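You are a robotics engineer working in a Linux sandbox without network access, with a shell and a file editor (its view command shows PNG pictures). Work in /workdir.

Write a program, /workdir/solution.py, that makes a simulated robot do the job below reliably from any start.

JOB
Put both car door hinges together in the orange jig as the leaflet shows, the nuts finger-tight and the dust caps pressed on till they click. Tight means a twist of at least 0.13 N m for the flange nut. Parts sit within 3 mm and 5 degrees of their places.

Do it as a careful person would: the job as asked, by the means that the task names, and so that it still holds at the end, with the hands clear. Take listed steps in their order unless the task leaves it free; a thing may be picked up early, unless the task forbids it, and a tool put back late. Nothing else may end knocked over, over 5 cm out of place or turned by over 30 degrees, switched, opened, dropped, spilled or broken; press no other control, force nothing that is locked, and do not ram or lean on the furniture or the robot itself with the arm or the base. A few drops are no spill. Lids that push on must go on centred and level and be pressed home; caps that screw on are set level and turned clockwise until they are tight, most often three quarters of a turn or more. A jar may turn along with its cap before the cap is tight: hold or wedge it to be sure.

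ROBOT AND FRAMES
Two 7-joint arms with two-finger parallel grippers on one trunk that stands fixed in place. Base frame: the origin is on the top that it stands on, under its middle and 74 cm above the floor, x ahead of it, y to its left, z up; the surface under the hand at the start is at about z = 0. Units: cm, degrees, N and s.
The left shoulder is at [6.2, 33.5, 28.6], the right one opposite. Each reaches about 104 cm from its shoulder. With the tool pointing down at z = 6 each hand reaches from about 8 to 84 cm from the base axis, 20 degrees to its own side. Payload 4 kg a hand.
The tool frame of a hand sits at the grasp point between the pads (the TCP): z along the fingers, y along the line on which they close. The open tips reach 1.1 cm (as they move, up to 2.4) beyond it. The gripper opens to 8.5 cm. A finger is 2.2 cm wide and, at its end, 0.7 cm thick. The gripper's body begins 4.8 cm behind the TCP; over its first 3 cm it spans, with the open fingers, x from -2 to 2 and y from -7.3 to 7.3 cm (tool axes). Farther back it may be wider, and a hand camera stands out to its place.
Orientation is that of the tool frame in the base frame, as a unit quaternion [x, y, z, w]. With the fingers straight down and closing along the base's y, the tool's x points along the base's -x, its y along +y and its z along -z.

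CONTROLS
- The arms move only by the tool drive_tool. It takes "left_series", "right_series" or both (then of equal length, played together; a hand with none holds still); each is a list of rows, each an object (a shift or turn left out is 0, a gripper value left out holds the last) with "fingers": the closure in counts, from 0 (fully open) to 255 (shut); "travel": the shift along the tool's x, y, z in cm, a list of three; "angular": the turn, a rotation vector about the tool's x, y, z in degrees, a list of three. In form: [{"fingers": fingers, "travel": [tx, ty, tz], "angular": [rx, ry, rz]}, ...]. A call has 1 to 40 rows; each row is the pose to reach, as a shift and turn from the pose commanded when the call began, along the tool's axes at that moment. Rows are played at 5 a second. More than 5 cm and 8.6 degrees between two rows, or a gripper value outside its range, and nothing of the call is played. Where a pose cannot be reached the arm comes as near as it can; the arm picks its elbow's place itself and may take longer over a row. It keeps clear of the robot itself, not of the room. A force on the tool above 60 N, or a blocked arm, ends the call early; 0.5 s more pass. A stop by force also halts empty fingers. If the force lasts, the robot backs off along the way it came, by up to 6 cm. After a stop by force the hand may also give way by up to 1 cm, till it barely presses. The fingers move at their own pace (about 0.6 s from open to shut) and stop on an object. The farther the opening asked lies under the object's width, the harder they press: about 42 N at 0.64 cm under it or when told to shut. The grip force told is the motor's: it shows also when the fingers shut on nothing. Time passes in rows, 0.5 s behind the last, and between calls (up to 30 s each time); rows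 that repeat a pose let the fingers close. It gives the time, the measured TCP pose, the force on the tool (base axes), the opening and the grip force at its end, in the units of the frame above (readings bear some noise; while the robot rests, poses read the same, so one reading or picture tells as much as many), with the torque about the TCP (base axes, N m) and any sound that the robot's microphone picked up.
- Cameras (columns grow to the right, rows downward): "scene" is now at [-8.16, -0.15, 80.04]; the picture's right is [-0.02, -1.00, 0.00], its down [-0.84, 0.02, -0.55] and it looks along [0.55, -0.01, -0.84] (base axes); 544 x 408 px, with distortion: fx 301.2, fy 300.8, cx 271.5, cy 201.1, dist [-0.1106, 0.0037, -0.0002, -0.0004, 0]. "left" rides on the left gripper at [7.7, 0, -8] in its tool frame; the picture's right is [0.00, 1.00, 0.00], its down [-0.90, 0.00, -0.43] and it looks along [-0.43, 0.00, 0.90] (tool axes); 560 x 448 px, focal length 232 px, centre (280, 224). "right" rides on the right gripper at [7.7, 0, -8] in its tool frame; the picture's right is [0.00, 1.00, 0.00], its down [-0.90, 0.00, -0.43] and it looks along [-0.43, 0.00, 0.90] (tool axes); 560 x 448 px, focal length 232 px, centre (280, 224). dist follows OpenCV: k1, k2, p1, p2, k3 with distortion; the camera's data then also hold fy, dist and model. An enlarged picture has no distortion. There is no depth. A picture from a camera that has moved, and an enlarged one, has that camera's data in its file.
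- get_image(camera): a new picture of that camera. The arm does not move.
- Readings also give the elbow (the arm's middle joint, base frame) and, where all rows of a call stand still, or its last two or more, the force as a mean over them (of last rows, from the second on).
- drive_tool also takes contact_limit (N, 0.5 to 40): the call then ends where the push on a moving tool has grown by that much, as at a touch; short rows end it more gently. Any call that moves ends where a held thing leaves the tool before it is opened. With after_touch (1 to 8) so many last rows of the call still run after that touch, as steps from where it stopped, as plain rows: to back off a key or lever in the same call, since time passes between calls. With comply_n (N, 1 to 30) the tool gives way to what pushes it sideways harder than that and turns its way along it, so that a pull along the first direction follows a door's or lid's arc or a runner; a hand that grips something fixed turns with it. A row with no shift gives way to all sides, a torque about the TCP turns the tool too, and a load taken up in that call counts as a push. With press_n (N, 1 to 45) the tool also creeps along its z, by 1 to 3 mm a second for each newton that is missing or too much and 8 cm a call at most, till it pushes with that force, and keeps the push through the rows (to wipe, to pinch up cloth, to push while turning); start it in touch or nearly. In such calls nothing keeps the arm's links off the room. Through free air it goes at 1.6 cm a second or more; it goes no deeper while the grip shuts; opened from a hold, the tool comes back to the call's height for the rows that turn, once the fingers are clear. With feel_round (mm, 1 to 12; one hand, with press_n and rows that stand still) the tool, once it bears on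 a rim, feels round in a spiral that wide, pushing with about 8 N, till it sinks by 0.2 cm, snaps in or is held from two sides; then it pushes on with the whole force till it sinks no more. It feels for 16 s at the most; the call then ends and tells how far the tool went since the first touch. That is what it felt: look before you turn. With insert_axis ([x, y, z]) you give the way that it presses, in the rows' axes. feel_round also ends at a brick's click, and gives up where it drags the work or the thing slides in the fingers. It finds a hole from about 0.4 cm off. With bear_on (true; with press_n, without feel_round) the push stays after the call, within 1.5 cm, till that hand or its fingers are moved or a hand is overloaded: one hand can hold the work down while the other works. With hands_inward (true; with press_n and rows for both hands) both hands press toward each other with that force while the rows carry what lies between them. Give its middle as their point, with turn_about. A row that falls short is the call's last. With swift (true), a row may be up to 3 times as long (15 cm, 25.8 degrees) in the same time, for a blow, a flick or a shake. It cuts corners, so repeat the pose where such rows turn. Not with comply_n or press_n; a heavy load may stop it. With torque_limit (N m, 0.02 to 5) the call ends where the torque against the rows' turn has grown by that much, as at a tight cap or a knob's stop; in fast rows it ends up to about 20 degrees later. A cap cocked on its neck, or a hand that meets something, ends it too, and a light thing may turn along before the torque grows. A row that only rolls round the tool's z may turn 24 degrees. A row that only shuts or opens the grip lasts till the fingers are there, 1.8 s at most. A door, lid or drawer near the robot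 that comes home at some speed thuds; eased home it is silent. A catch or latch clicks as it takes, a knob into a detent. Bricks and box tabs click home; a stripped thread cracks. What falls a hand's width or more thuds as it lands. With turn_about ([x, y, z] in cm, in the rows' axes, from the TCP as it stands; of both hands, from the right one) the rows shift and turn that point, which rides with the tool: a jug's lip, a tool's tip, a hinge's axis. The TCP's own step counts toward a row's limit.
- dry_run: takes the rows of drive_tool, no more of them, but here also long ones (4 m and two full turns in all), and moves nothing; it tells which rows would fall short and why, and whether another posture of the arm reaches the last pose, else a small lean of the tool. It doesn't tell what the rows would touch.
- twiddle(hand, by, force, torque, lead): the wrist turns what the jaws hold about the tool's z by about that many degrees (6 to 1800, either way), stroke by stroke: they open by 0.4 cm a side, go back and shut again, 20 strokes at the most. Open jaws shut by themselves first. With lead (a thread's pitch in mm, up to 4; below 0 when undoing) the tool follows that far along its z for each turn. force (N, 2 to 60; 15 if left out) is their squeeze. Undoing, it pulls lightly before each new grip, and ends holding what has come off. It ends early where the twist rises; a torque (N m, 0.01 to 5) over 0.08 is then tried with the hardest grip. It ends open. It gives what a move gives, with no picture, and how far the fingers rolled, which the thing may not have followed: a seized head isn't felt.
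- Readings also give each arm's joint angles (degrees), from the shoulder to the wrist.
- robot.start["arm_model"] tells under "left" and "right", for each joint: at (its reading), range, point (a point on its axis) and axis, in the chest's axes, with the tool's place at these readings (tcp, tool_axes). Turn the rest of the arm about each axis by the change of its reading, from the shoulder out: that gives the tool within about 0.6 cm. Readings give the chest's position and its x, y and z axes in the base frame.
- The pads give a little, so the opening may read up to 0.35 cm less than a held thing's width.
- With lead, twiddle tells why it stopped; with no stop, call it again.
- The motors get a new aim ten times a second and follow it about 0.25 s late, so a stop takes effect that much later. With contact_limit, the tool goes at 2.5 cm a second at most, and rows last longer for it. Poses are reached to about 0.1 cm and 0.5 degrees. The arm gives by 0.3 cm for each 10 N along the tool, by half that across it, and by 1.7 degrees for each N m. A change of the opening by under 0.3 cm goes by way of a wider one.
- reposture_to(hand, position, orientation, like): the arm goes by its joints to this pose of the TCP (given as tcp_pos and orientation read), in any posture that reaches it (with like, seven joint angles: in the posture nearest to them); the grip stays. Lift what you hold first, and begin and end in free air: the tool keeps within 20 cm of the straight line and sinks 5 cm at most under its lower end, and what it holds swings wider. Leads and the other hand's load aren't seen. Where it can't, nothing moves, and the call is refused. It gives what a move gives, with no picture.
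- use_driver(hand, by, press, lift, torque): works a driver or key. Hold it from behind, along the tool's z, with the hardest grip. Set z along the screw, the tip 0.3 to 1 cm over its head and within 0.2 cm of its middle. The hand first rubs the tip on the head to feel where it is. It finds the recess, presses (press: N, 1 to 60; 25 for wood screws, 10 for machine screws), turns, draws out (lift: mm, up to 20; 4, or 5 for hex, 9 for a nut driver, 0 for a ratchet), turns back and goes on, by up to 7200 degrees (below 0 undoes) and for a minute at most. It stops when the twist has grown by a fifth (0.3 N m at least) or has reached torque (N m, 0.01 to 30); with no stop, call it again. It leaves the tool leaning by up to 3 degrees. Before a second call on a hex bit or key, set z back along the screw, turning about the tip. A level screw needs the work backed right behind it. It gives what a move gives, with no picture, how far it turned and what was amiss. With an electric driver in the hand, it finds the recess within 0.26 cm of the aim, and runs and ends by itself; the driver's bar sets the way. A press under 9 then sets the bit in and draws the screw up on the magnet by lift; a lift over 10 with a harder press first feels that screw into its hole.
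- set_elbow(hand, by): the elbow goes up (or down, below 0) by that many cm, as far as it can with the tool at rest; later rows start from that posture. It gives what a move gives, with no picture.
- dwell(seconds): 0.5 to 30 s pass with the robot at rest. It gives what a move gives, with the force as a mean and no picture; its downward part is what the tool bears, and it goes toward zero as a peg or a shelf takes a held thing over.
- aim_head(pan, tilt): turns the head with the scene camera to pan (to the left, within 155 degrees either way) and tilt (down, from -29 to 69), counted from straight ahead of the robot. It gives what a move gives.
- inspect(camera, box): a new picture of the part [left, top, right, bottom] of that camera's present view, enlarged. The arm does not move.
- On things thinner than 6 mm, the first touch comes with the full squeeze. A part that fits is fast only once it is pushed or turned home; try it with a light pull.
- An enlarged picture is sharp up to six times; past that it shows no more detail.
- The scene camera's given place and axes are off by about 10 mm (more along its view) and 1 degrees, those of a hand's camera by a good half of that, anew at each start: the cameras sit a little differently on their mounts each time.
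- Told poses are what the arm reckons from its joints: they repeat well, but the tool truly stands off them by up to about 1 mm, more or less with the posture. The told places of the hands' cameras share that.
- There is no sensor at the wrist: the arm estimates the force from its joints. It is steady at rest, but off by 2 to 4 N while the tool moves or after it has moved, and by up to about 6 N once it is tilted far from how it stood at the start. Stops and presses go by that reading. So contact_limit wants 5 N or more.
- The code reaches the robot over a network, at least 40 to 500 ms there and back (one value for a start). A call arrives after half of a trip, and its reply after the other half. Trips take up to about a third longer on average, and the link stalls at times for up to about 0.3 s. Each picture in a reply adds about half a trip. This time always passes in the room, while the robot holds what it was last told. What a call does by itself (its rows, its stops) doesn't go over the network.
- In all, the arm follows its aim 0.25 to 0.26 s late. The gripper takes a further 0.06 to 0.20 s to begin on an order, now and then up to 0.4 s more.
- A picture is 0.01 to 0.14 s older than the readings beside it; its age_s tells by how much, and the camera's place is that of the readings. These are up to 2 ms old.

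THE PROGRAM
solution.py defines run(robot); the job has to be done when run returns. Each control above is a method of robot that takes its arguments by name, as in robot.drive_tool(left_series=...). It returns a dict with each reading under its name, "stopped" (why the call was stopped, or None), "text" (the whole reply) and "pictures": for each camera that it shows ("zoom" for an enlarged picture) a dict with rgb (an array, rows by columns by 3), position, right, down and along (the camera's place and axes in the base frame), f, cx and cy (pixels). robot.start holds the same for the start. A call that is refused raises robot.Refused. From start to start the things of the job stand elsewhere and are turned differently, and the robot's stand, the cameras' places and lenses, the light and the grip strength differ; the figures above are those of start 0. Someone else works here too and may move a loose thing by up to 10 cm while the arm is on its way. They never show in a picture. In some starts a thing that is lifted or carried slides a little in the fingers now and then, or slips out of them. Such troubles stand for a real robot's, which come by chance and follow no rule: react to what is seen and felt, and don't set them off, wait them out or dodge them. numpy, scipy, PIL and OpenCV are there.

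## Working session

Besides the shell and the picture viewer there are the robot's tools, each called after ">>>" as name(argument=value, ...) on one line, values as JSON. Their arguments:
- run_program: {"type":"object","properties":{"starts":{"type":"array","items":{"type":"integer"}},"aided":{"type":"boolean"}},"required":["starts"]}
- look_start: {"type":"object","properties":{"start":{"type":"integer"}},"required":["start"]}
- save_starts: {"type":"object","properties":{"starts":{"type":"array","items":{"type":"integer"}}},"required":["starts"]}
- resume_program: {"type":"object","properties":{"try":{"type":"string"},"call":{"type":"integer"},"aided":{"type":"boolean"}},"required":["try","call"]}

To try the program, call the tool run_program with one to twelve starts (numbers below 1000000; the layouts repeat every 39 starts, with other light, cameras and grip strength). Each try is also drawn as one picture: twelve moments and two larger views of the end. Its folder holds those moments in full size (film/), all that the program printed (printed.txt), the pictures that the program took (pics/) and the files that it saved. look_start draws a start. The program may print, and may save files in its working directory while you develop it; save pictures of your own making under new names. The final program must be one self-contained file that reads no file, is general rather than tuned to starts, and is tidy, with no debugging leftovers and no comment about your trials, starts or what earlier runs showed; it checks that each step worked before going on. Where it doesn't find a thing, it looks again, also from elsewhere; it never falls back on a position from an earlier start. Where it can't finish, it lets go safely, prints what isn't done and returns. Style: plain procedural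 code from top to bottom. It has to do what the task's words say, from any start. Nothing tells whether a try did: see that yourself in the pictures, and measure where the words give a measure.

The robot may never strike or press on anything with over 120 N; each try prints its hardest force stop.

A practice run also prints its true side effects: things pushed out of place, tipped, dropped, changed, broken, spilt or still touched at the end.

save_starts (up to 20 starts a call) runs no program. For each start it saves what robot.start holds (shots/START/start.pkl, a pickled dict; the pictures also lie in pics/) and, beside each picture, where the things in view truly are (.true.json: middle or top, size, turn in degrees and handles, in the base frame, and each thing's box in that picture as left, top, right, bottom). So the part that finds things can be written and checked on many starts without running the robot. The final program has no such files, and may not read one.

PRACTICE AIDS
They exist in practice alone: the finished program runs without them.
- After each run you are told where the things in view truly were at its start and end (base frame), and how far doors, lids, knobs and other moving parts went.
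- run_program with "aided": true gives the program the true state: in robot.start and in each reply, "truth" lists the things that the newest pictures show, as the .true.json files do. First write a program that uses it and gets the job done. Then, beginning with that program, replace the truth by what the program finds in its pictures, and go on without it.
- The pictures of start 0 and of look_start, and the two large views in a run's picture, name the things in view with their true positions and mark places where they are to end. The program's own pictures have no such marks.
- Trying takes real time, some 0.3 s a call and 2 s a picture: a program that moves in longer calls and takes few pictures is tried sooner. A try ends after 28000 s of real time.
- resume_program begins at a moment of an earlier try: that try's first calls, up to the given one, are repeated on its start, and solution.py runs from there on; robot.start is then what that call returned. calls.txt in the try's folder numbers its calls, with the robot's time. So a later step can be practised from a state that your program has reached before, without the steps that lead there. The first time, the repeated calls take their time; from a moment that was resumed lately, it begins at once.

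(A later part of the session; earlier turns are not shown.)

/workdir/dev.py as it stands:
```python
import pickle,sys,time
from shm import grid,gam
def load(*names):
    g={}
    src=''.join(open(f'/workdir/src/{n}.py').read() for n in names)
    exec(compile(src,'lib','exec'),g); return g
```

```bash
cd /workdir && cat src/g_scan.py
```

```text
# ---------------------------------------------------------------- finding the loose parts

ROUND = ('bush', 'nut', 'cap')
LEAVES = ('body', 'blue', 'yellow')
STOCK = dict(board=2, body=2, blue=1, yellow=1, bush=4, nut=2, cap=2)
SHARP = 0.06


def loose(cell, kind=None):
    return [thing for thing in cell['things'] if thing['kind'] in STOCK and 'side' not in thing and kind in (None, thing['kind'])]


def missing(cell, kind):
    return sum(thing['kind'] == kind for thing in cell['things']) < STOCK[kind]


def middle(kind, pose):
    corners = FORMS[kind]['hull']
    return carry(pose, (corners.min(0) + corners.max(0)) / 2)


def screens(things, point):
    """The things that may hide something at this point, as outline wants them."""
    return [(FORMS[thing['kind']], thing['pose'], -0.02) for thing in things
            if norm(thing['pose'][:2, 3] - point[:2]) < dict(jig=20, leaflet=45, board=9, wall=0, post=0, base=0).get(thing['kind'], 10)]


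@lru_cache(None)
def attitudes(kind):
    """The turns, but for the heading, in which a thing may lie; the usual ones come first."""
    if kind in ROUND:
        return [turn(x=tilt) for tilt in (0, 180, 22, 45, 68, 90, 112, 135, 158)]
    pieces = [ConvexHull(corners) for corners in FORMS[kind]['corners']]
    weight = np.average([piece.points.mean(0) for piece in pieces], axis=0, weights=[piece.volume for piece in pieces])
    hull, downs = ConvexHull(FORMS[kind]['hull']), [np.array([0, 0, -1.0])]
    for face, plane in zip(hull.simplices, hull.equations):
        shares = np.linalg.solve(np.r_[np.c_[hull.points[face].T, plane[:3]], [[1, 1, 1, 0]]], [*weight, 1])[:3]
        if shares.min() > 0 and max(down @ plane[:3] for down in downs) < 0.97:
            downs.append(plane[:3])
    return [turn(*Rotation.align_vectors([(0, 0, -1)], [down])[0].as_rotvec(degrees=True)) for down in downs]


def lay(view, kind, pose, things):
    """Slides a thing along the line of sight to where it rests on the table, a board or the jig."""
    centre = middle(kind, pose)
    corners = (carry(pose, FORMS[kind]['hull'])[::3] - centre) * [0.75, 0.75, 1]
    floors = columns([thing for thing in things if thing['kind'] in ('jig', 'board')])
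    for level in (0, 0.77, 1.02, 1.55, 2.216, 3.52):
        place = on_level(view, project(view, centre), level - corners[:, 2].min())
        if all(((corners + place) @ planes[:, :3].T + planes[:, 3]).max(1).min() > -0.15 for _, _, planes in floors):
            break
    return shift(*place - centre) @ pose


def trim_solid(corners, heights):
    """The corners of the part of a convex solid where the heights of its corners are positive."""
    keep = heights > 0
    shares = (heights[keep, None] / (heights[keep, None] - heights[~keep]))[..., None]
    return np.r_[corners[keep], (corners[keep, None] * (1 - shares) + corners[~keep] * shares).reshape(-1, 3)]


def silhouettes(view, step, shapes, level):
    """Where in the picture, thinned by step, the parts above this level of some (shape, pose, margin in cm) show."""
    mask = np.zeros(view['warmth'][::step, ::step].shape, np.uint8)
    for form, pose, margin in shapes:
        for corners in form['corners']:
            corners = carry(pose, corners)
            local = carry(inv(view['pose']), trim_solid(corners, corners[:, 2] - level))
            local = trim_solid(local, local[:, 2] - 1)
            if len(local):
                rim = cv2.convexHull(np.round(pixels(view, local) / step).astype(np.int32))
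                cv2.fillConvexPoly(mask, rim, 1)
                cv2.polylines(mask, [rim], True, 1, int(np.clip(2 * margin * view['f'] / local[:, 2].max() / step, 1, 99)))
    return mask > 0


def strays(cell, view):
    """Marks in the view where the table, a board or the jig should show, and where something else does.

    Gives the patches of the latter as (area, points at table height), the largest first."""
    step = max(2, int(0.15 / grain(view, shift(*on_level(view, view['centre'], 0)))))
    uv = np.stack(np.meshgrid(*(np.arange(0, size, step) for size in view['rgb'].shape[1::-1])), -1)
    colour = np.log(cv2.GaussianBlur(view['rgb'].astype(np.float32), (0, 0), step * 0.6)[::step, ::step] + 4)
    jig = cell['jig']['pose']
    surfaces = [(jig, 0, cell['table'] + [[2], [-2]], None), (jig, 1.03, [(-11.8, -1.7), (11.8, 7.5)], 9)]
    surfaces += [(jig, 2.22, [(x - 3.7, 1.85), (x + 3.7, 4.8)], 0.35) for x in (-4.96, 4.96)]
    surfaces += [(board['pose'], 0.78, [(-4.7, -4.8), (4.7, 5.0)], 0.3) for board in loose(cell, 'board')]
    blinds = [(FORMS[thing['kind']], thing['pose'], 1.5 if thing['kind'] in BERTH else 0.25) for thing in cell['things'] if thing['kind'] != 'wall']
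    blinds += [(form, pose, swell + 0.25) for form, pose, swell in view['covers']]
    bare, odd = np.zeros((2, *colour.shape[:2]), bool)
    for frame, level, (low, high), shading in surfaces:
        points = on_level(view, uv, level)
        local = carry(inv(frame), points)[..., :2]
        free = ((local > low) & (local < high)).all(-1) & (norm(points - view['pose'][:3, 3]) < 75)
        if level == 1.03:
            free &= (np.abs(local) > (4.8, 0.8)).any(-1) & (norm(np.abs(local) - (6.157, 0)) > 0.9)
        if free.any():
            free &= ~silhouettes(view, step, blinds, level)
        if shading is None:
            odd |= free & (np.abs(colour[..., 0] - colour[..., 2] - cell['tone'][view['hand']][0] - 0.05) > 0.17)
        elif free.any():
            change = colour - np.median(colour[free], axis=0)
            odd |= free & ((np.ptp(change, axis=-1) > 0.3) | (np.abs(change[..., 1]) > shading))
        bare |= free
    view['marks'] = step, bare, odd
    labels, count = ndimage.label(ndimage.binary_closing(ndimage.binary_opening(odd, np.ones((2, 2))), iterations=2))
    patches = [on_level(view, uv[labels == k + 1], 0) for k in range(count)]
    areas = [len(patch) * (step * grain(view, shift(*patch.mean(0)))) ** 2 for patch in patches]
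    return sorted([(area, patch) for area, patch in zip(areas, patches) if area > 0.35], key=lambda pair: -pair[0])


def fill(view, kind, pose):
    """How much of a thing's silhouette is marked as odd, less how much of its close surroundings is."""
    step, bare, odd = view['marks']
    inner = silhouettes(view, step, [(FORMS[kind], pose, 0)], -1)
    away = ndimage.distance_transform_edt(~inner) * step * grain(view, pose)
    inside, around = bare & inner, bare & (away > 0.25) & (away < 0.7)
    return (odd & inside).sum() / max(inside.sum(), 0.25 * inner.sum(), 1) - (odd & around).sum() / max(around.sum(), 1)


def right_colour(cell, view, kind, pose):
    """Bushes are warmer in colour than the table, the other parts cooler."""
    inner = carry(pose, np.concatenate([0.85 * corners + 0.15 * corners.mean(0) for corners in FORMS[kind]['corners']]))
    warmth = np.median(sample(view['warmth'], project(view, inner))) - cell['tone'][view['hand']][0]
    return kind == 'board' or (warmth > 0.1 if kind == 'bush' else warmth < -0.05)


def candidate(cell, view, kind, pose, doubt, odds=1.0, pegged=False):
    """Fits a resting thing that may be doubt cm off; gives it with the evidence for it, which is 0 if it is not there."""
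    form, fine, others = FORMS[kind], grain(view, pose), screens(cell['things'], pose[:3, 3])
    rock = 0 if min(lean(pose), 180 - lean(pose)) < 1 else 8
    spread = doubt, doubt, 0, rock, rock, dict(nut=10, bush=0, cap=0).get(kind, 5) + rock
    pose = refit([view], form, pose, spread, np.geomspace(max(doubt / 2, fine), 0.7 * fine, 3), others)
    if rock:
        pose = refit([view], form, lay(view, kind, pose, cell['things']), np.divide(spread, 3), (fine, 0.7 * fine), others)
    share, count = support(view, form, pose, others)
    full = 1.0 if pegged else fill(view, kind, pose)
    there = share > (0.48 if kind == 'cap' else 0.38) and full > 0.35 and right_colour(cell, view, kind, pose)
    return dict(kind=kind, pose=pose, share=share, evidence=there * odds * full * (share - 0.25) * count * form['step'])


def candidates(cell, view, kind, spot, reach, usual):
    """The best fits of a thing of this kind near a spot on the table, lying in the usual ways or in the others."""
    first = 2 if kind in ROUND and grain(view, shift(*spot)) < SHARP else 1
    ranked = []
    for attitude in attitudes(kind)[:first] if usual else attitudes(kind)[first:]:
        yaws = range(0, 360, 30) if kind in ROUND else range(0, 360, 10)
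        if kind in ROUND and usual:
            yaws = (0, 15, 30, 45) if kind == 'nut' and lean(attitude) < 1 else (0,)
        centred = attitude @ shift(*-middle(kind, np.eye(4)))
        place = shift(*on_level(view, project(view, spot), -carry(centred, FORMS[kind]['hull'])[:, 2].min()))
        spins = (0, 20, 40) if kind == 'nut' and not usual else (0,)
        poses = [place @ turn(z=yaw) @ centred @ turn(z=spin) for yaw in yaws for spin in spins]
        ranked += hunt(view, FORMS[kind], poses, reach, 0.08 if kind in ROUND else 0.2)[:4 if kind == 'board' else 2]
    return [candidate(cell, view, kind, pose if kind == 'board' else lay(view, kind, pose, cell['things']), 0.3,
                      0.75 if not usual else 1 if lean(pose) < 1 else 0.9)
            for _, pose in sorted(ranked, key=lambda pair: -pair[0])[:5]]


def shown(cell, view, points, margin=3):
    """Tells which points lie in the picture and behind neither the robot, the leaflet nor a fitted part."""
    seen = within(view, project(view, points), margin)
    tall = [(FORMS[thing['kind']], thing['pose'], 0.3) for thing in cell['things'] if thing['kind'] == 'leaflet' or 'side' in thing]
    for form, place, swell in view['covers'] + tall:
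        seen &= ~hidden(form, carry(inv(place), points), carry(inv(place), view['pose'][:3, 3]), swell)
    return seen


def in_sight(cell, view, kind, pose):
    corners = np.concatenate([corners[::max(1, len(corners) // 8)] for corners in FORMS[kind]['corners']])
    return shown(cell, view, carry(pose, corners)).mean() > 0.8


def admit(cell, view, fits):
    """Adds the best of the fits to the known things, unless it would take another thing's place."""
    fits = [fit for fit in fits if fit['evidence'] > 0 and in_sight(cell, view, fit['kind'], fit['pose']) and not any(
        norm(middle(fit['kind'], fit['pose']) - middle(thing['kind'], thing['pose'])) < 1.7
        for thing in cell['things'] if thing['kind'] in ROUND + LEAVES)]
    cell['things'] += sorted(fits, key=lambda fit: fit['evidence'])[-1:]
    return bool(fits)


def without(things, *gone):
    return [thing for thing in things if not any(thing is other for other in gone)]


def scan(cell, view):
    """Brings the known things up to date with a view, and the list of spots where something unknown shows."""
    stale = [thing for thing in loose(cell) if in_sight(cell, view, thing['kind'], thing['pose'])]
    cell['things'] = without(cell['things'], *stale)
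    strays(cell, view)
    for thing in stale:
        if thing['kind'] not in ROUND:
            fit = candidate(cell, view, thing['kind'], thing['pose'], 0.4)
            admit(cell, view, [fit] if fit['share'] > 0.48 else [])
    unexplained = []
    while True:
        patches = strays(cell, view)
        pegs = [board['pose'] @ shift(x, y, 2.065) @ turn(x=over) for board in loose(cell, 'board') for (x, y), over in zip(PEGS, (0, 180))]
        found = False
        for peg in pegs:
            if all(norm(bush['pose'][:2, 3] - peg[:2, 3]) > 1 for bush in loose(cell, 'bush')) and in_sight(cell, view, 'bush', peg):
                ways = ((0, 1), (180, 0.7 * (grain(view, peg) < SHARP)))
                found |= admit(cell, view, [candidate(cell, view, 'bush', peg @ turn(x=over) @ shift(z=-0.515), 0.2, odds, True) for over, odds in ways])
        for area, patch in [] if found else patches:
            if all(norm(patch.mean(0) - spot) > 0.7 for spot, _ in unexplained):
                if explain(cell, view, area, patch):
                    break
                unexplained.append((patch.mean(0), area))
        else:
            if not found:
                break
    cell['lost'] |= {thing['kind']: thing['pose'][:3, 3] for thing in stale if missing(cell, thing['kind'])}
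    cell['unexplained'] = [spot for spot in cell['unexplained'] if not in_sight(cell, view, 'cap', shift(*spot))]
    cell['unexplained'] += [spot for spot, area in unexplained if area > 1.5]


def explain(cell, view, area, patch):
    """Tries the kinds of things on a patch, the large ones first, and tells whether one was found."""
    spot, size = (patch.min(0) + patch.max(0)) / 2, norm(np.ptp(patch, axis=0)) / 2
    for kinds, least, reach in ((('board',), 45, size - 5), (LEAVES, 6, size - 1), (ROUND, 0, size - 1)):
        if area > least:
            fits = [fit for kind in kinds for fit in candidates(cell, view, kind, spot, np.clip(reach, 1.7, 12), True)]
            sure = any(fit['evidence'] > 0 and fit['share'] > (0.68 if kinds is ROUND else 0.5) for fit in fits)
            if not sure and 1.5 < area < 50 and grain(view, shift(*spot)) < SHARP:
                fits += [fit for kind in kinds if missing(cell, kind)
                         for fit in candidates(cell, view, kind, spot, np.clip(reach, 1.2, 4), False)]
            if admit(cell, view, fits):
                return True
    return False


def search(cell, kinds, centre, spread):
    """Looks over the table, first within about spread cm of the centre, until all things of these kinds are known."""
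    grid = np.stack(np.meshgrid(*(np.arange(low + 4, high - 4, 3.0) for low, high in cell['table'].T), 0), -1).reshape(-1, 3)
    spots = carry(cell['jig']['pose'], grid)
    tall = [thing for thing in cell['things'] if thing['kind'] in BERTH]
    for _, _, planes in columns(tall):
        spots = spots[(spots @ planes[:, :3].T + planes[:, 3]).max(1) > 0]
    spots = spots[np.min([norm(spots - shoulder(hand)) for hand in cell['hands']], axis=0) < 100]
    doubt = np.exp(-(norm(spots - centre) / spread) ** 2) + 0.03 * np.exp(-(norm(spots - cell['jig']['pose'][:3, 3]) / 45) ** 2)
    fields = np.exp(-(norm(spots[:, None] - spots) / 17) ** 4)
    eyes, tried = [], []
    for _ in range(18):
        if not any(missing(cell, kind) for kind in kinds):
            return
        here = tool(cell, cell['working'] or cell['hands'][0])[:3, 3]
        worth = fields @ doubt / (1 + norm(spots - here) / 100)
        odd = [spot for spot in cell['unexplained'] if all(norm(spot - other) > 3 for other in tried)]
        if odd and worth.max() < 12:
            point, distance, span = min(odd, key=lambda spot: norm(spot - centre)), 22, 26
            tried.append(point)
        else:
            point, distance, span = spots[worth.argmax()], 45, 60
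            doubt *= 1 - 0.4 * fields[worth.argmax()]
        hand = aim_at(cell, point, distance, cell['hands'], shun=eyes)
        if hand:
            view = snap(cell, hand, point, span)
            scan(cell, view)
            eyes.append(view['pose'][:3, 3])
            doubt[shown(cell, view, spots, 30)] *= 0.1
```

```bash
cd /workdir && cat src/c_vision.py src/b_forms.py
```

```text
# ---------------------------------------------------------------- fitting shapes to the edges in pictures

def view_of(picture):
    """A picture without distortion, with its camera's pose and a map of how much redder than blue it is."""
    rgb = np.ascontiguousarray(picture['rgb'])
    if 'dist' in picture:
        lens, plain = (np.array([[picture['f'], 0, picture['cx']], [0, fy, picture['cy']], [0, 0, 1]]) for fy in (picture['fy'], picture['f']))
        rgb = cv2.undistort(rgb, lens, np.asarray(picture['dist'], float), None, plain)
    pose = shift(*picture['position'])
    pose[:3, :3] = Rotation.from_matrix(np.array([picture['right'], picture['down'], picture['along']]).T).as_matrix()
    smooth = cv2.GaussianBlur(rgb.astype(np.float32), (0, 0), 0.8)
    return dict(rgb=rgb, smooth=smooth, warmth=np.log((smooth[..., 0] + 4) / (smooth[..., 2] + 4)), pose=pose,
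                f=picture['f'], centre=np.array([picture['cx'], picture['cy']]) - 0.5, covers=[])


def pixels(view, local):
    """Picture coordinates of points given in the camera's frame."""
    return view['centre'] + view['f'] * local[..., :2] / np.maximum(local[..., 2:], 0.1)


def project(view, points):
    return pixels(view, carry(inv(view['pose']), points))


def rays(view, uv):
    flat = (np.asarray(uv, float) - view['centre']) / view['f']
    return np.concatenate([flat, np.ones_like(flat[..., :1])], -1) @ view['pose'][:3, :3].T


def on_level(view, uv, z):
    ray = rays(view, uv)
    return view['pose'][:3, 3] + ray * (z - view['pose'][2, 3]) / np.minimum(ray[..., 2:], -1e-3)


def sample(image, uv):
    uv = np.asarray(uv, np.float32).reshape(len(uv), -1, 2)
    return cv2.remap(image, uv[..., 0], uv[..., 1], cv2.INTER_LINEAR, borderMode=cv2.BORDER_REPLICATE)


def within(view, uv, margin=3):
    rows, cols = view['rgb'].shape[:2]
    return ((uv >= margin) & (uv <= np.array([cols, rows]) - 1 - margin)).all(-1)


def outline(view, form, pose, others=()):
    """The edge points of a shape that the view shows, with their normals in the picture."""
    local = inv(view['pose']) @ pose
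    eye = inv(local)[:3, 3]
    front1 = ((eye - form['points']) * form['n1']).sum(1) > 0
    front2 = ((eye - form['points']) * form['n2']).sum(1) > 0
    keep = np.flatnonzero((front1 != front2) | (front1 & form['crisp']))
    keep = keep[within(view, pixels(view, carry(local, form['points'][keep])))]
    keep = keep[~hidden(form, form['points'][keep], eye)]
    for other, place, swell in [*others, *view['covers']]:
        keep = keep[~hidden(other, carry(inv(place) @ pose, form['points'][keep]),
                            carry(inv(place), view['pose'][:3, 3]), swell)]
    points = form['points'][keep]
    along = pixels(view, carry(local, points + 0.01 * form['along'][keep])) - pixels(view, carry(local, points))
    along /= norm(along)[:, None] + 1e-9
    return points, along[:, ::-1] * [1, -1]


def edge_strength(view, uv, normals, steps):
    """How sharply the colour changes along each normal at the given steps, relative to the brightness."""
    spots = uv[:, None] + normals[:, None] * steps[:, None]
    across = normals[:, None, ::-1] * [1, -1]
    change, level = 0, 0
    for side in (-1.5, 0, 1.5):
        ahead = sample(view['smooth'], spots + side * across + 0.75 * normals[:, None])
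        behind = sample(view['smooth'], spots + side * across - 0.75 * normals[:, None])
        change, level = change + ahead - behind, level + ahead + behind
    return norm(change) / (norm(level) / 2 + 150)


def nearest_edges(view, uv, normals, reach):
    """For each point the distance along its normal to the likeliest edge, and that edge's weight."""
    steps = np.arange(-int(2 * reach) - 2, int(2 * reach) + 3, dtype=float)
    strength = edge_strength(view, uv, normals, steps)
    low, mid, high = strength[:, :-2], strength[:, 1:-1], strength[:, 2:]
    faint = np.clip(0.5 * np.median(mid.max(1)), 0.03, 0.08)
    merit = np.where((mid >= low) & (mid > high), mid ** 2 / (mid ** 2 + faint ** 2), 0)
    pick = np.arange(len(uv)), (merit * np.exp(-0.5 * (steps[1:-1] / reach) ** 2)).argmax(1)
    fine = 0.5 * (low[pick] - high[pick]) / np.minimum(low[pick] - 2 * mid[pick] + high[pick], -1e-9)
    return steps[1:-1][pick[1]] + np.clip(fine, -0.5, 0.5), merit[pick]


def settle(scene, spread, reaches):
    """Finds the numbers for which the shapes of scene(numbers) lie on the edges in their views.

    scene gives a list of (view, shape, pose, things that may hide it); spread is how far each number
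    may be off at the outset, and reaches are the search distances (cm) of the rounds."""
    spread = np.asarray(spread, float)
    numbers = np.zeros(len(spread))

    def across(items, marks):
        return np.concatenate([(project(view, carry(pose, points)) * normals).sum(1)
                               for (view, _, pose, _), (points, normals) in zip(items, marks)])

    for reach in reaches:
        items = scene(numbers)
        marks = [outline(*item) for item in items]
        found = []
        for (view, _, pose, _), (points, normals) in zip(items, marks):
            if len(points):
                local = carry(inv(view['pose']) @ pose, points)
                width = max(1.2, reach * view['f'] / local[:, 2].mean())
                found.append([*nearest_edges(view, pixels(view, local), normals, width), np.full(len(points), width)])
        if not found:
            break
        miss, merit, width = np.concatenate(found, axis=1)
        now = across(items, marks)
        slopes = np.array([across(scene(numbers + step), marks) - now for step in np.diag(spread * 0.01)]).T * 100
        change = np.zeros(len(spread))
        for strictness in (1.0, 0.7, 0.5, 0.5):
            weight = merit / (1 + ((miss - slopes @ change) / (strictness * width)) ** 2) ** 2 / (4 * width)
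            change = np.linalg.solve((slopes.T * weight) @ slopes + np.eye(len(spread)),
                                     (slopes.T * weight) @ miss - numbers / spread)
        numbers = numbers + change * spread
    return numbers


def refit(views, form, pose, spread, reaches, others=()):
    """The pose moved onto the edges in the views; spread is the doubt in its six numbers, along the base's axes."""
    def moved(six):
        return shift(*pose[:3, 3]) @ nudge(six) @ shift(*-pose[:3, 3]) @ pose
    return moved(settle(lambda six: [(view, form, moved(six), others) for view in views], np.add(spread, 1e-4), reaches))


def support(view, form, pose, others=()):
    """The share of the shape's visible edges that the view confirms, and how many edge points that rests on."""
    points, normals = outline(view, form, pose, others)
    if len(points) < 10:
        return 0.0, 0
    miss, merit = nearest_edges(view, project(view, carry(pose, points)), normals, 1.5)
    return np.mean(merit * np.exp(-0.5 * (miss / max(1.0, 0.04 / grain(view, pose))) ** 2)), len(points)


def grain(view, pose):
    """The size of a pixel (cm) at a place."""
    return max(1.0, carry(inv(view['pose']), pose[:3, 3])[2]) / view['f']


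def edge_maps(view, scale):
    """For eight directions, where the shrunken picture has an edge across that direction."""
    small = cv2.resize(view['smooth'], None, fx=scale, fy=scale, interpolation=cv2.INTER_AREA)
    level = 8 * (norm(cv2.blur(small, (3, 3))) + 25)[..., None]
    gx, gy = (cv2.Sobel(small, cv2.CV_32F, dx, 1 - dx) / level for dx in (1, 0))
    xx, xy, yy = (gx * gx).sum(2), (gx * gy).sum(2), (gy * gy).sum(2)
    maps = []
    for angle in np.arange(8) * np.pi / 8:
        c, s = np.cos(angle), np.sin(angle)
        power = c * c * xx + 2 * c * s * xy + s * s * yy
        maps.append(cv2.GaussianBlur((power / (power + 8 * (xx + yy - power) + 0.05 ** 2)).astype(np.float32), (0, 0), 0.7))
    return np.array(maps)


def hunt(view, form, poses, reach, fineness):
    """Slides the shape in each pose over the picture, by up to reach cm; gives (score, pose), best first."""
    scale = min(1.0, 2 ** (np.round(2 * np.log2(grain(view, poses[0]) / fineness)) / 2))
    if ('maps', scale) not in view:
        view['maps', scale] = edge_maps(view, scale)
    far = int(reach * scale / grain(view, poses[0])) + 1
    windows = np.lib.stride_tricks.sliding_window_view(
        np.pad(view['maps', scale], ((0, 0), (far, far + 1), (far, far + 1))), (2 * far + 1, 2 * far + 1), (1, 2))
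    results = []
    for pose in poses:
        points, normals = outline({**view, 'covers': []}, form, pose)
        if len(points) < 10:
            continue
        u, v = np.round((project(view, carry(pose, points)) + 0.5) * scale - 0.5).astype(int).T
        scores = windows[np.round(np.arctan2(normals[:, 1], normals[:, 0]) * 8 / np.pi).astype(int) % 8, v, u].mean(0)
        step = (np.array(np.unravel_index(scores.argmax(), scores.shape))[::-1] - far) / scale
        middle = carry(pose, points.mean(0))
        results.append((scores.max(), shift(*on_level(view, project(view, middle) + step, middle[2]) - middle) @ pose))
    return sorted(results, key=lambda result: -result[0])


# ---------------------------------------------------------------- the things of the job

def body_leaf():
    """Origin: the foot of the pin. The plate stands on the +y side."""
    plate = solid([(s * x, y, z) for s in (-1, 1) for y in (2.18, 2.76)
                   for x, z in ((3.0, 0), (3.16, 0.16), (3.16, 3.48), (3.0, 3.64))])
    lug = prism([p for p in circle(1.44) if p[1] < 0.01] + [(-1.67, 2.18), (1.67, 2.18)], 0, 1.05)
    holes = [line_loop([(x + u, y, 2.445 + v) for u, v in circle(0.44)], (0, facing, 0))
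             for x in (-2.09, 2.09) for y, facing in ((2.18, -1), (2.76, 1))]
    return shape([plate, lug, lathe((0.59, 1.05), (0.59, 3.2)), lathe((0.49, 3.2), (0.49, 4.31), (0.4, 4.43)), *holes])


def door_leaf(side):
    """Origin: the foot of the bore. The plate stands on the given side in x."""
    plate = solid([(side * x, y, z) for x in (3.77, 4.37) for y, z in
                   ((-4.39, 0), (-4.55, 0.16), (-4.55, 3.88), (-4.39, 4.04), (0.61, 0), (0.77, 0.16), (0.77, 3.88), (0.61, 4.04))])
    arm = prism(circle(1.446) + [(side * 3.77, -2.38), (side * 3.77, -0.255)], 0, 1.47)
    holes = [line_loop([(side * x, y + u, 2.5 + v) for u, v in circle(0.45)], (side * facing, 0, 0))
             for y in (-3.52, -0.23) for x, facing in ((3.77, -1), (4.37, 1))]
    return shape([plate, arm, ring(0.896, 1.47), ring(0.896, 0, up=-1), ring(0.55, 1.49, side * 2.576, -0.794), *holes])


def jig_plate():
    """Origin: on the table between the two dots. x runs from LEFT to RIGHT, y toward the nests."""
    label = line_loop([(-4.577, -0.652, 1.06), (4.577, -0.652, 1.06), (4.577, 0.652, 1.06), (-4.577, 0.652, 1.06)], (0, 0, 1))
    pieces = [box(-12.05, 12.05, -1.93, 7.715, 0, 1.02), label]
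    blocks = ((1.01, 8.92, 1.6, 6.925, 1.02, 2.216), (1.045, 1.58, 4.83, 6.89, 2.216, 3.52), (8.24, 8.89, 4.83, 6.89, 2.216, 3.52),
              (1.78, 2.886, 4.83, 5.34, 2.216, 3.52), (7.05, 8.16, 4.83, 5.34, 2.216, 3.52), (1.78, 8.16, 6.39, 6.89, 2.216, 3.52),
              (7.98, 10.13, -1.27, 1.49, 1.02, 2.21), (8.0, 8.506, -1.2, 0.5, 2.21, 4.6), (9.585, 10.08, -1.2, 0.5, 2.21, 4.6),
              (8.71, 9.39, -1.2, 1.49, 2.21, 3.58))
    for side in (-1, 1):
        pieces += [box(side * x0, side * x1, *rest) for x0, x1, *rest in blocks]
        pieces += [ring(0.7, 1.06, side * 6.157)] + [lathe((0.6, 1.02), (0.6, 1.11), (0.42, 1.5), x=side * 11.145, y=y) for y in (2.384, 6.564)]
    return shape(pieces, 0.25)


def peg_board():
    """Of the pegs only the tops count as edges, since bushes may hide the rest."""
    plate = box(-4.95, 4.95, -5.07, 5.25, 0, 0.77)
    whole = shape([plate] + [lathe((r, z0), (r, z1), x=x, y=y) for x, y in PEGS for r, z0, z1 in ((0.85, 0.77, 1.55), (0.55, 1.55, 2.1))])
    return shape([plate] + [ring(0.55, 2.1, x, y) for x, y in PEGS], 0.3) | {key: whole[key] for key in ('solids', 'corners', 'hull', 'balls')}


def gripper(gap):
    """The open gripper in its tool frame, as boxes."""
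    tip, inner = fingertip(gap), gap / 2
    pieces = [box(2.8, 9.0, -1.9, 1.9, -12, -7.2), box(-3.9, 3.9, -4.3, 4.3, -15, -7.5)]
    for s in (-1, 1):
        pieces += [box(-1.1, 1.1, s * inner, s * (inner + 0.7), tip - 3.8, tip),
                   box(-1.1, 1.1, s * (inner + 0.7), s * (inner + 1.35), tip - 3.8, tip - 0.7),
                   solid([(x, s * y, z) for x in (-1.9, 1.9) for y, z in
                          ((inner + 0.4, tip - 3.3), (inner + 1.5, tip - 3.0), (inner + 3.6, tip - 4.7), (7.3, -7), (7.3, -9), (0.5, -9))])]
    return pieces


def fingertip(gap):
    """How far the fingertips reach beyond the TCP at this opening."""
    return np.sqrt(32.66 - (gap / 2 - 0.58) ** 2) - 3.315


PEGS = ((-2.72, -2.67), (2.72, -2.67))
FORMS = dict(
    body=body_leaf(), blue=door_leaf(-1), yellow=door_leaf(1), jig=jig_plate(), board=peg_board(),
    bush=shape([lathe((1.13, 0), (1.2, 0.07), (1.2, 0.33), (1.13, 0.4)), lathe((0.8, 0.4), (0.8, 0.97), (0.74, 1.03)),
                ring(0.68, 1.03), ring(0.68, 0, up=-1)], 0.1),
    nut=shape([lathe((1.0, 0), (1.04, 0.04), (1.04, 0.17), (1.0, 0.21)), prism(circle(0.98, sides=6), 0.21, 1.02),
               ring(0.526, 1.02), ring(0.526, 0, up=-1)], 0.1),
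    cap=shape([lathe((1.245, 0), (1.245, 1.28), (1.1, 1.48), (0.8, 1.58), (0.3, 1.65)), ring(1.07, 0, up=-1)], 0.1),
    tip=shape([lathe((0.49, 3.9), (0.49, 4.31), (0.4, 4.43))], 0.05),
    leaflet=shape([solid([(x, y, z) for x in (-21, 21) for y, z in ((-9.3, 0), (-9.1, 0), (5.3, 26.5), (5.5, 26.4))]),
                   box(-21, 21, -9.1, 9.7, 0, 0.2)], 0.8),
    post=shape([lathe((4.9, 0), (4.9, 9)), box(-9.5, 8.3, -2.5, 2.5, 9, 12.3),
                solid([(u, v, z) for x, z in ((-6, 12), (-10, 72)) for u, v in circle(3, x, sides=8)])], 2),
    wall=shape([box(-150, 150, 0, 40, 0, 150)], 99),
    base=shape([lathe((5.0, 0), (5.0, 22), (6.5, 24), (6.5, 34))], 2))
```

```bash
cd /workdir && cat t_view.py && grep -n "VIEW\|scan:" runs/019_start78/log.txt | cut -c1-220 | sed -n '1,24p;100,125p'
```

```text
import pickle,glob,numpy as np,sys,cv2,time
from dev import *
g=load('a_base','b_forms','c_vision','d_find','e_arm','f_setup','g_scan','h_plan','i_do'); globals().update(g)
KIND={'body leaf':'body','blue dotted door leaf':'blue','yellow dotted door leaf':'yellow','flanged bush':'bush','flange nut':'nut','dust cap':'cap','peg board':'board'}
def get(run,n):
    d=pickle.load(open(glob.glob(f'runs/{run}*/v{n:03d}.pkl')[-1],'rb'))
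    th=[dict(t) for t in d['things']]
    cell=dict(things=th,jig=[t for t in th if t['kind']=='jig'][0],tone=d['tone'],table=d['table'],told=d['told'],held=d['held'],hands=d['hands'],lost={},unexplained=[],failed=[],working=d['view']['hand'])
    w=d['view']; P=w['pose']
    view=view_of(dict(rgb=w['rgb'],position=P[:3,3],right=P[:3,0],down=P[:3,1],along=P[:3,2],f=w['f'],cx=w['centre'][0]+.5,cy=w['centre'][1]+.5))
    view|=dict(hand=w['hand'],covers=robot_covers(cell))
    return cell,view,d
def over(view,items,im=None):
    im=gam(view['rgb']).copy() if im is None else im
    for form,pose,col,*oth in items:
        pts,_=outline(view,form,pose,oth[0] if oth else ())
        for u,v in project(view,carry(pose,pts)): cv2.circle(im,(int(round(u)),int(round(v))),0,col,1)
    return im
if __name__=='__main__':
    ims=[];lab=[]
    for a in sys.argv[2:]:
        run,n=a.split(':'); cell,view,d=get(run,int(n)); items=[]
        if 'o' in sys.argv[1]:
            if cell['held']: items.append((FORMS[cell['held']['part']['kind']],tool(cell,view['hand'])@cell['held']['hold'],(0,255,0)))
            items+=[(FORMS[t['kind']],t['pose'],(255,0,255),screens(without(cell['things'],t),t['pose'][:3,3])) for t in cell['things'] if t['kind'] in STOCK]
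        ims.append(over(view,items)); lab.append(a+' '+d['caller'])
    grid(ims,lab,'/tmp/m.png',2 if len(ims)<5 else 3,1)
6:  32  27.2 VIEW 0 call 11 calibrate right 50
8:  36  30.9 VIEW 1 call 14 calibrate right 37
10:  42  35.7 VIEW 2 call 17 calibrate right 37
11:  45  35.7   scan: yellow0.56 cap0.48 body0.70 cap0.92 nut0.64 nut0.63 odd [[31.0, -15.0, -0.0], [78.0, -2.0, 0.0], [34.0, 5.0, 0.0]]
12:  46  35.7   scan: yellow0.56 cap0.48 body0.70 nut0.64 nut0.63 cap0.86 odd [[31.0, -15.0, -0.0], [78.0, -2.0, 0.0], [34.0, 5.0, 0.0], [34.0, -19.0, -0.0]]
13:  47  35.7   scan: yellow0.56 cap0.48 nut0.64 nut0.63 body0.66 cap0.86 odd [[31.0, -15.0, -0.0], [78.0, -2.0, 0.0], [34.0, 5.0, 0.0], [34.0, -19.0, -0.0]]
15:  54  42.6 VIEW 3 call 20 search right 60
16:  55  42.6   scan: yellow0.56 nut0.63 body0.65 board0.79 bush0.70 bush0.76 blue0.71 nut0.55 nut0.64 odd [[78.0, -2.0, 0.0]]
18:  60  47.4 VIEW 4 call 23 search right 60
19:  61  47.4   scan: body0.65 board0.79 bush0.70 bush0.76 blue0.71 nut0.55 nut0.64 yellow0.75 board0.78 bush0.74 bush0.75 body0.66 nut0.69 odd []
21:  69  54.0 VIEW 5 call 26 search right 60
22:  69  54.0   scan: body0.65 nut0.55 yellow0.75 board0.78 bush0.74 bush0.75 body0.66 nut0.69 board0.85 blue0.63 bush0.67 bush0.77 nut0.49 nut0.67 odd []
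24:  74  58.7 VIEW 6 call 29 search right 60
25:  75  58.7   scan: body0.65 nut0.55 yellow0.75 board0.78 bush0.74 bush0.75 body0.66 nut0.69 board0.85 bush0.67 bush0.77 nut0.67 blue0.75 nut0.46 odd []
27:  83  65.1 VIEW 7 call 32 search right 60
28:  83  65.1   scan: body0.65 nut0.55 nut0.69 board0.85 bush0.67 bush0.77 nut0.67 blue0.75 nut0.46 yellow0.68 board0.79 body0.62 bush0.66 bush0.78 odd []
30:  88  69.0 VIEW 8 call 35 search right 60
31:  88  69.0   scan: nut0.55 nut0.69 nut0.67 blue0.75 nut0.46 yellow0.68 board0.79 body0.62 bush0.66 bush0.78 body0.68 board0.82 bush0.75 bush0.79 odd []
34:  97  77.0 VIEW 9 call 39 search right 60
35:  98  77.0   scan: nut0.55 nut0.69 nut0.67 blue0.75 nut0.46 yellow0.68 board0.79 body0.62 bush0.66 bush0.78 body0.68 board0.82 bush0.79 bush0.68 odd []
39: 114  92.6 VIEW 10 call 45 search right 60
40: 115  92.6   scan: nut0.55 nut0.69 nut0.67 blue0.75 yellow0.68 board0.79 body0.62 bush0.66 bush0.78 body0.68 board0.82 bush0.79 bush0.68 nut0.53 odd [[-3.0, -10.0, 0.0], [-1.0, 39.0, -0.0]]
42: 120  97.0 VIEW 11 call 48 search right 26
43: 120  97.0   scan: nut0.55 nut0.69 nut0.67 blue0.75 yellow0.68 board0.79 body0.62 bush0.66 bush0.78 body0.68 board0.82 bush0.79 bush0.68 nut0.53 odd [[-1.0, 39.0, -0.0]]
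388: 639 508.2 VIEW 58 call 327 look_again right 18
389: 640 508.2   scan: nut0.53 board0.64 board0.66 nut0.63 nut0.58 cap0.78 odd [[-1.0, 39.0, -0.0]]
390: 641 508.2 VIEW 59 call 328 look_again right 60
391: 642 508.2   scan: nut0.53 board0.64 board0.66 nut0.63 nut0.58 cap0.85 odd [[-1.0, 39.0, -0.0]]
396: 647 514.5 VIEW 60 call 332 look_again right 18
397: 649 514.5   scan: nut0.53 board0.64 board0.66 nut0.58 cap0.85 nut0.73 odd [[-1.0, 39.0, -0.0]]
405: 662 527.3 VIEW 61 call 340 insert right 9
419: 958 708.0 VIEW 62 call 351 look_again right 18
420: 958 708.0   scan: nut0.53 board0.64 board0.66 cap0.85 nut0.69 odd [[-1.0, 39.0, -0.0]]
434: 987 728.5 VIEW 63 call 364 look_again right 18
435: 987 728.5   scan: nut0.53 board0.64 board0.66 cap0.85 nut0.76 odd [[-1.0, 39.0, -0.0]]
443:1003 739.5 VIEW 64 call 372 insert right 9
456:1337 934.8 VIEW 65 call 383 confirm right 14
467:1379 959.8 VIEW 66 call 392 confirm right 14
473:1385 964.3 VIEW 67 call 395 look_again right 18
474:1386 964.3   scan: board0.64 board0.66 cap0.85 cap0.90 odd [[-1.0, 39.0, -0.0]]
475:1388 964.3 VIEW 68 call 396 look_again right 60
476:1388 964.3   scan: board0.64 board0.66 cap0.85 cap0.90 odd [[-1.0, 39.0, -0.0]]
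480:1395 970.3 VIEW 69 call 400 search right 60
481:1396 970.3   scan: board0.64 board0.66 cap0.85 nut0.50 odd [[-1.0, 39.0, -0.0]]
484:1401 973.9 VIEW 70 call 403 look_again right 18
485:1401 973.9   scan: board0.64 board0.66 cap0.85 cap0.89 odd [[-1.0, 39.0, -0.0]]
486:1403 973.9 VIEW 71 call 404 look_again right 60
487:1403 973.9   scan: board0.64 board0.66 cap0.85 cap0.90 odd [[-1.0, 39.0, -0.0]]
491:1411 979.9 VIEW 72 call 408 search right 60
492:1412 979.9   scan: board0.64 board0.66 cap0.85 nut0.50 odd [[-1.0, 39.0, -0.0]]
```

```bash
cd /workdir && export OMP_NUM_THREADS=1 OPENBLAS_NUM_THREADS=1 && python3 t_view.py o 019_start78:3 019_start78:5 019_start78:69 019_start78:70
```

```text
(no output)
```

View /tmp/m.png

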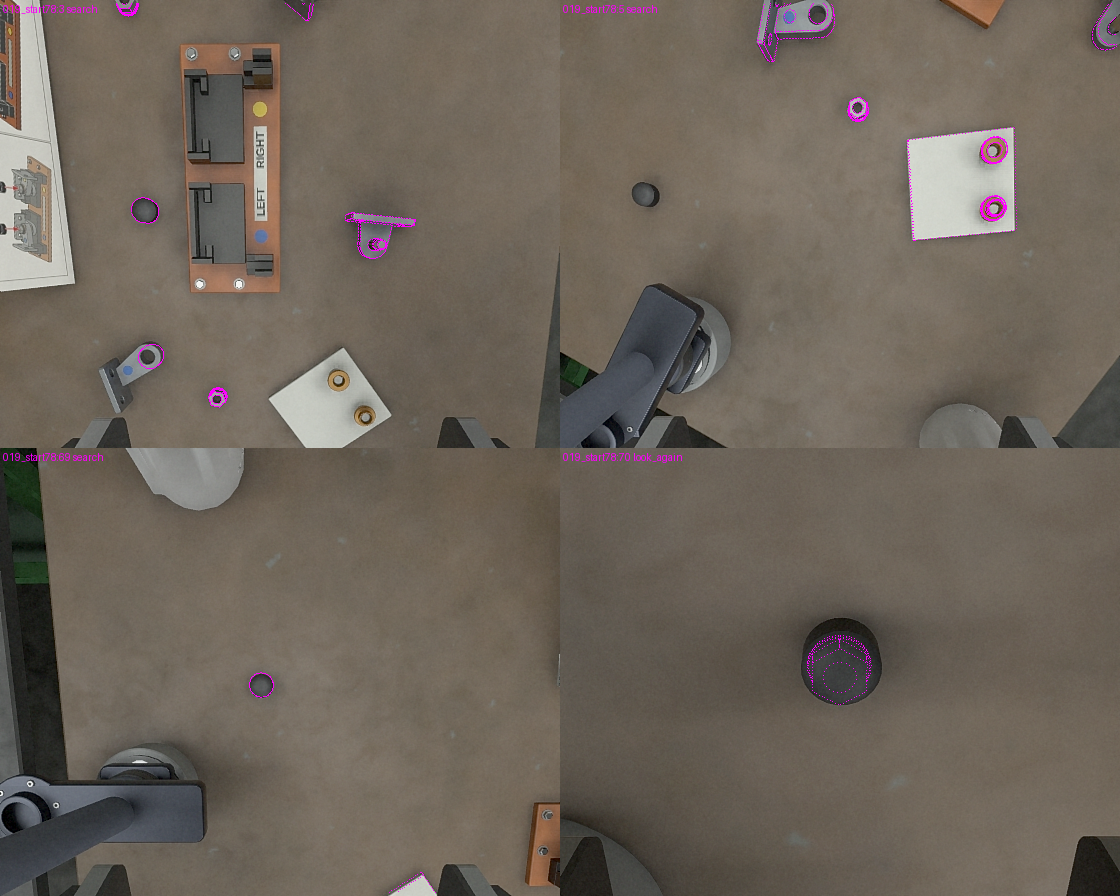

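```bash
cd /workdir && cat src/f_setup.py && grep -n "INSTALL\|>>\|plan \|held \|fitted\|lower ->\|STOP" runs/019_start99/log.txt | sed 's/J \[[^]]*\]//' | cut -c1-150 | sed -n '18,100p'
```

```text
# ---------------------------------------------------------------- getting ready

def new_cell(robot):
    """All that the program knows about the robot and its table."""
    cell = dict(robot=robot, told=robot.start, working=None, held=None, clicked=False, aim={}, mount={}, trim={}, tone={},
                things=[dict(kind='post', pose=np.eye(4))], failed=[], unexplained=[], lost={})
    for hand in HANDS:
        cell['things'].append(dict(kind='base', pose=shift(*shoulder(hand)[:2])))
        cell['aim'][hand] = tool(cell, hand)[:3, 3]
        cell['mount'][hand] = inv(tool(cell, hand)) @ view_of(robot.start['pictures'][hand])['pose']
        cell['trim'][hand] = np.eye(4)
    return cell


def set_up(cell):
    """Parks the arms, finds the table, the jig and the leaflet from the head, and calibrates the hands' cameras.

    An arm that stands close to the wall behind the table has no room for its elbow and stays parked."""
    for hand in sorted(HANDS, key=lambda hand: -HANDS[hand] * tool(cell, hand)[1, 3]):
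        park(cell, hand)
    views, jig = [], None
    for pan, tilt in ((0, 69), (0, 50), (30, 60), (-30, 60), (0, 60)):
        command(cell, 'aim_head', pan=pan, tilt=tilt)
        views.append(view_of(cell['robot'].get_image(camera='scene')['pictures']['scene']))
        fit = find_jig(views[-1], table_tone(views[-1])[0]) if jig is None else None
        if fit is not None:
            jig = shift(*on_level(views[-1], project(views[-1], fit[:3, 3]), 0)) @ turn(z=heading(fit))
        if jig is not None and len(views) > 1 and pan == 0:
            break
    else:
        raise RuntimeError('the jig was not found')
    bounds = np.array([table_bounds(view, jig) for view in views])
    cell['table'] = np.array([bounds[:, 0].min(0), bounds[:, 1].max(0)])
    leaflet = max((find_leaflet(view, jig) for view in views), key=lambda pair: pair[0])[1]
    wall = jig @ shift(y=cell['table'][1, 1])
    cell['jig'] = dict(kind='jig', pose=jig)
    behind = [dict(kind=kind, pose=pose) for kind, pose in (('wall', wall), ('leaflet', leaflet)) if pose is not None]
    cell['things'] += [cell['jig'], *behind]
    cell['hands'] = [hand for hand in HANDS if carry(inv(wall), shoulder(hand))[1] < -18]
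    views = []
    for hand in cell['hands']:
        views += calibrate(cell, hand)
        for thing in behind:
            thing['pose'] = cell['jig']['pose'] @ inv(jig) @ thing['pose']
        jig = cell['jig']['pose']
    return views


def calibrate(cell, hand):
    """Looks at the jig from three sides, to learn both where it is and how the camera sits on this hand."""
    views, fits = [], []
    for distance, roll, aside in ((40, 0, 13), (27, 60, -8), (27, -60, -8), (30, 0, 0), (36, 90, 8), (36, -90, 8)):
        middle = carry(cell['jig']['pose'], (0, 2.9, 1))
        like = shift(*middle + [0, 0, distance]) @ turn(z=polar(hand, shift(*middle) @ DOWN)[0] + roll) @ DOWN
        if not aim_at(cell, middle + aside * HANDS[hand] * like[:3, 1], distance, [hand], like, [view['pose'][:3, 3] for view in views]):
            continue
        view = snap(cell, hand, middle, distance + 10)
        if hand not in cell['tone']:
            cell['tone'][hand] = table_tone(view)
        fit = find_jig(view, cell['tone'][hand][0])
        if fit is not None:
            views, fits = views + [view], fits + [fit]
        if len(views) == 3:
            break
    else:
        raise RuntimeError(f'the {hand} camera did not get three views of the jig')
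    rough = cell['jig']['pose']

    def placed(numbers):
        return nudge(numbers[:6]), rough @ shift(*numbers[6:8]) @ turn(z=numbers[8])

    def misses(numbers):
        trim, jig = placed(numbers)
        marks = FORMS['jig']['points'][::40]
        return np.concatenate([project(view | dict(pose=view['told'] @ trim), carry(jig, marks)) - project(view, carry(fit, marks))
                               for view, fit in zip(views, fits)]).ravel()

    def scene(numbers):
        trim, jig = placed(first + numbers)
        return [(view | dict(pose=view['told'] @ trim), FORMS['jig'], jig, ()) for view in views]

    first = least_squares(lambda numbers: np.r_[misses(numbers), numbers[:6]], np.zeros(9), loss='soft_l1').x
    cell['trim'][hand], cell['jig']['pose'] = placed(first + settle(scene, np.full(9, 0.3), (0.1, 0.06, 0.04, 0.03)))
    return [view | dict(pose=view['told'] @ cell['trim'][hand]) for view in views]
149: 375 320.0   plan bush [17.57, 39.41, 1.55] h-70 l0 right cost 9.4 w1.58 g2.13 tilt 20/20 False
153: 382 323.2 >> Trying anew: the right arm has no clear way.
154: 384 323.2   plan bush [17.57, 39.41, 1.55] h-70 l0 left cost 13.5 w1.58 g2.13 tilt 30/30 False
159: 394 332.5   plan bush [17.5, 39.45, 1.55] h-70 l0 left cost 11.4 w1.58 g2.13 tilt 30/30 False
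162: 401 341.5   lower -> -0.01 [0.0, 0.03]
164: 404 344.1 drive l 3  [18.64, 40.2, 4.98] F [-0.0, -1.0, 0.0] g 0.0  STOP stopped in row 2 (left hand): the held thing left the tool 
165: 404 344.1 >> Trying anew: stopped in row 2 (left hand): the held thing left the tool; the commanded pose is now the measured one.
171: 414 351.5   plan bush [17.4, 39.36, 1.55] h-70 l0 left cost 12.3 w1.58 g2.13 tilt 30/30 False
175: 423 359.0   plan bush [17.45, 39.33, 1.55] h-70 l0 left cost 11.5 w1.58 g2.13 tilt 30/30 False
178: 429 368.0   lower -> -0.04 [0.05, 0.03]
180: 432 370.7 drive l 3  [18.57, 40.04, 5.91] F [1.0, -1.0, -0.0] g 0.0  STOP stopped in row 3 (left hand): the held thing left the tool 
181: 432 370.7 >> Trying anew: stopped in row 3 (left hand): the held thing left the tool; the commanded pose is now the measured one.
187: 444 378.3   plan bush [17.39, 39.23, 1.55] h-70 l0 left cost 12.3 w1.58 g2.13 tilt 30/30 False
191: 453 386.1   plan bush [17.41, 39.22, 1.55] h-70 l0 left cost 11.5 w1.58 g2.13 tilt 30/30 False
194: 460 395.2   lower -> 0.03 [0.04, 0.04]
197: 464 398.3 >> Trying anew: the fingers closed to 0.0 cm on the bush.
199: 468 400.3   plan bush [17.41, 39.22, 1.55] h-70 l0 left cost 12.2 w1.58 g2.13 tilt 30/30 False
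203: 478 405.7   plan bush [17.34, 39.15, 1.55] h-69 l0 left cost 12.2 w1.58 g2.13 tilt 30/30 False
206: 486 415.9   lower -> 0.05 [0.01, -0.0]
209: 492 419.8 >> Trying anew: the fingers closed to 0.0 cm on the bush.
211: 496 421.9   plan bush [17.34, 39.15, 1.55] h-69 l0 left cost 13.4 w1.58 g2.13 tilt 30/30 False
215: 506 428.1   plan bush [17.34, 38.99, 1.55] h-69 l0 left cost 13.1 w1.58 g2.13 tilt 30/30 False
218: 515 437.0   lower -> -0.01 [0.0, 0.02]
221: 519 440.0 >> Trying anew: the fingers closed to 0.0 cm on the bush.
223: 524 442.1   plan bush [17.34, 38.99, 1.55] h-69 l0 right cost 16.4 w1.58 g2.48 tilt 20/20 False
228: 538 452.2 >> Trying anew: the right arm has no clear way.
229: 540 452.2   plan bush [17.34, 38.99, 1.55] h-69 l0 right cost 14.9 w1.58 g2.48 tilt 20/20 False
233: 548 456.7 >> Trying anew: the right arm has no clear way.
234: 552 456.7   plan bush [17.34, 38.99, 1.55] h-69 l0 right cost 17.7 w2.38 g3.28 tilt 40/40 False
236: 556 461.6 >> Trying anew: the right arm has no clear way.
237: 560 461.6   plan bush [17.34, 38.99, 1.55] h-69 l0 left cost 19.7 w1.58 g2.13 tilt 30/30 False
242: 574 473.2   plan bush [17.34, 38.95, 1.55] h-69 l0 left cost 17.6 w1.58 g2.13 tilt 30/30 False
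245: 582 484.9   lower -> -0.0 [0.0, 0.01]
248: 586 488.2 >> Trying anew: the fingers closed to 0.0 cm on the bush.
250: 591 490.2   plan bush [17.34, 38.95, 1.55] h-69 l0 left cost 18.2 w1.58 g2.13 tilt 30/30 False
254: 602 497.4   plan bush [17.23, 38.94, 1.55] h-69 l0 left cost 18.2 w1.58 g2.13 tilt 30/30 False
257: 608 508.5   lower -> 0.02 [0.02, -0.02]
260: 612 511.6 >> Trying anew: the fingers closed to 0.0 cm on the bush.
262: 614 513.7 >> Stopped: the bush could not be fitted. Not done: left lower bush, right lower bush, left door leaf, right door leaf, left upper bush
```

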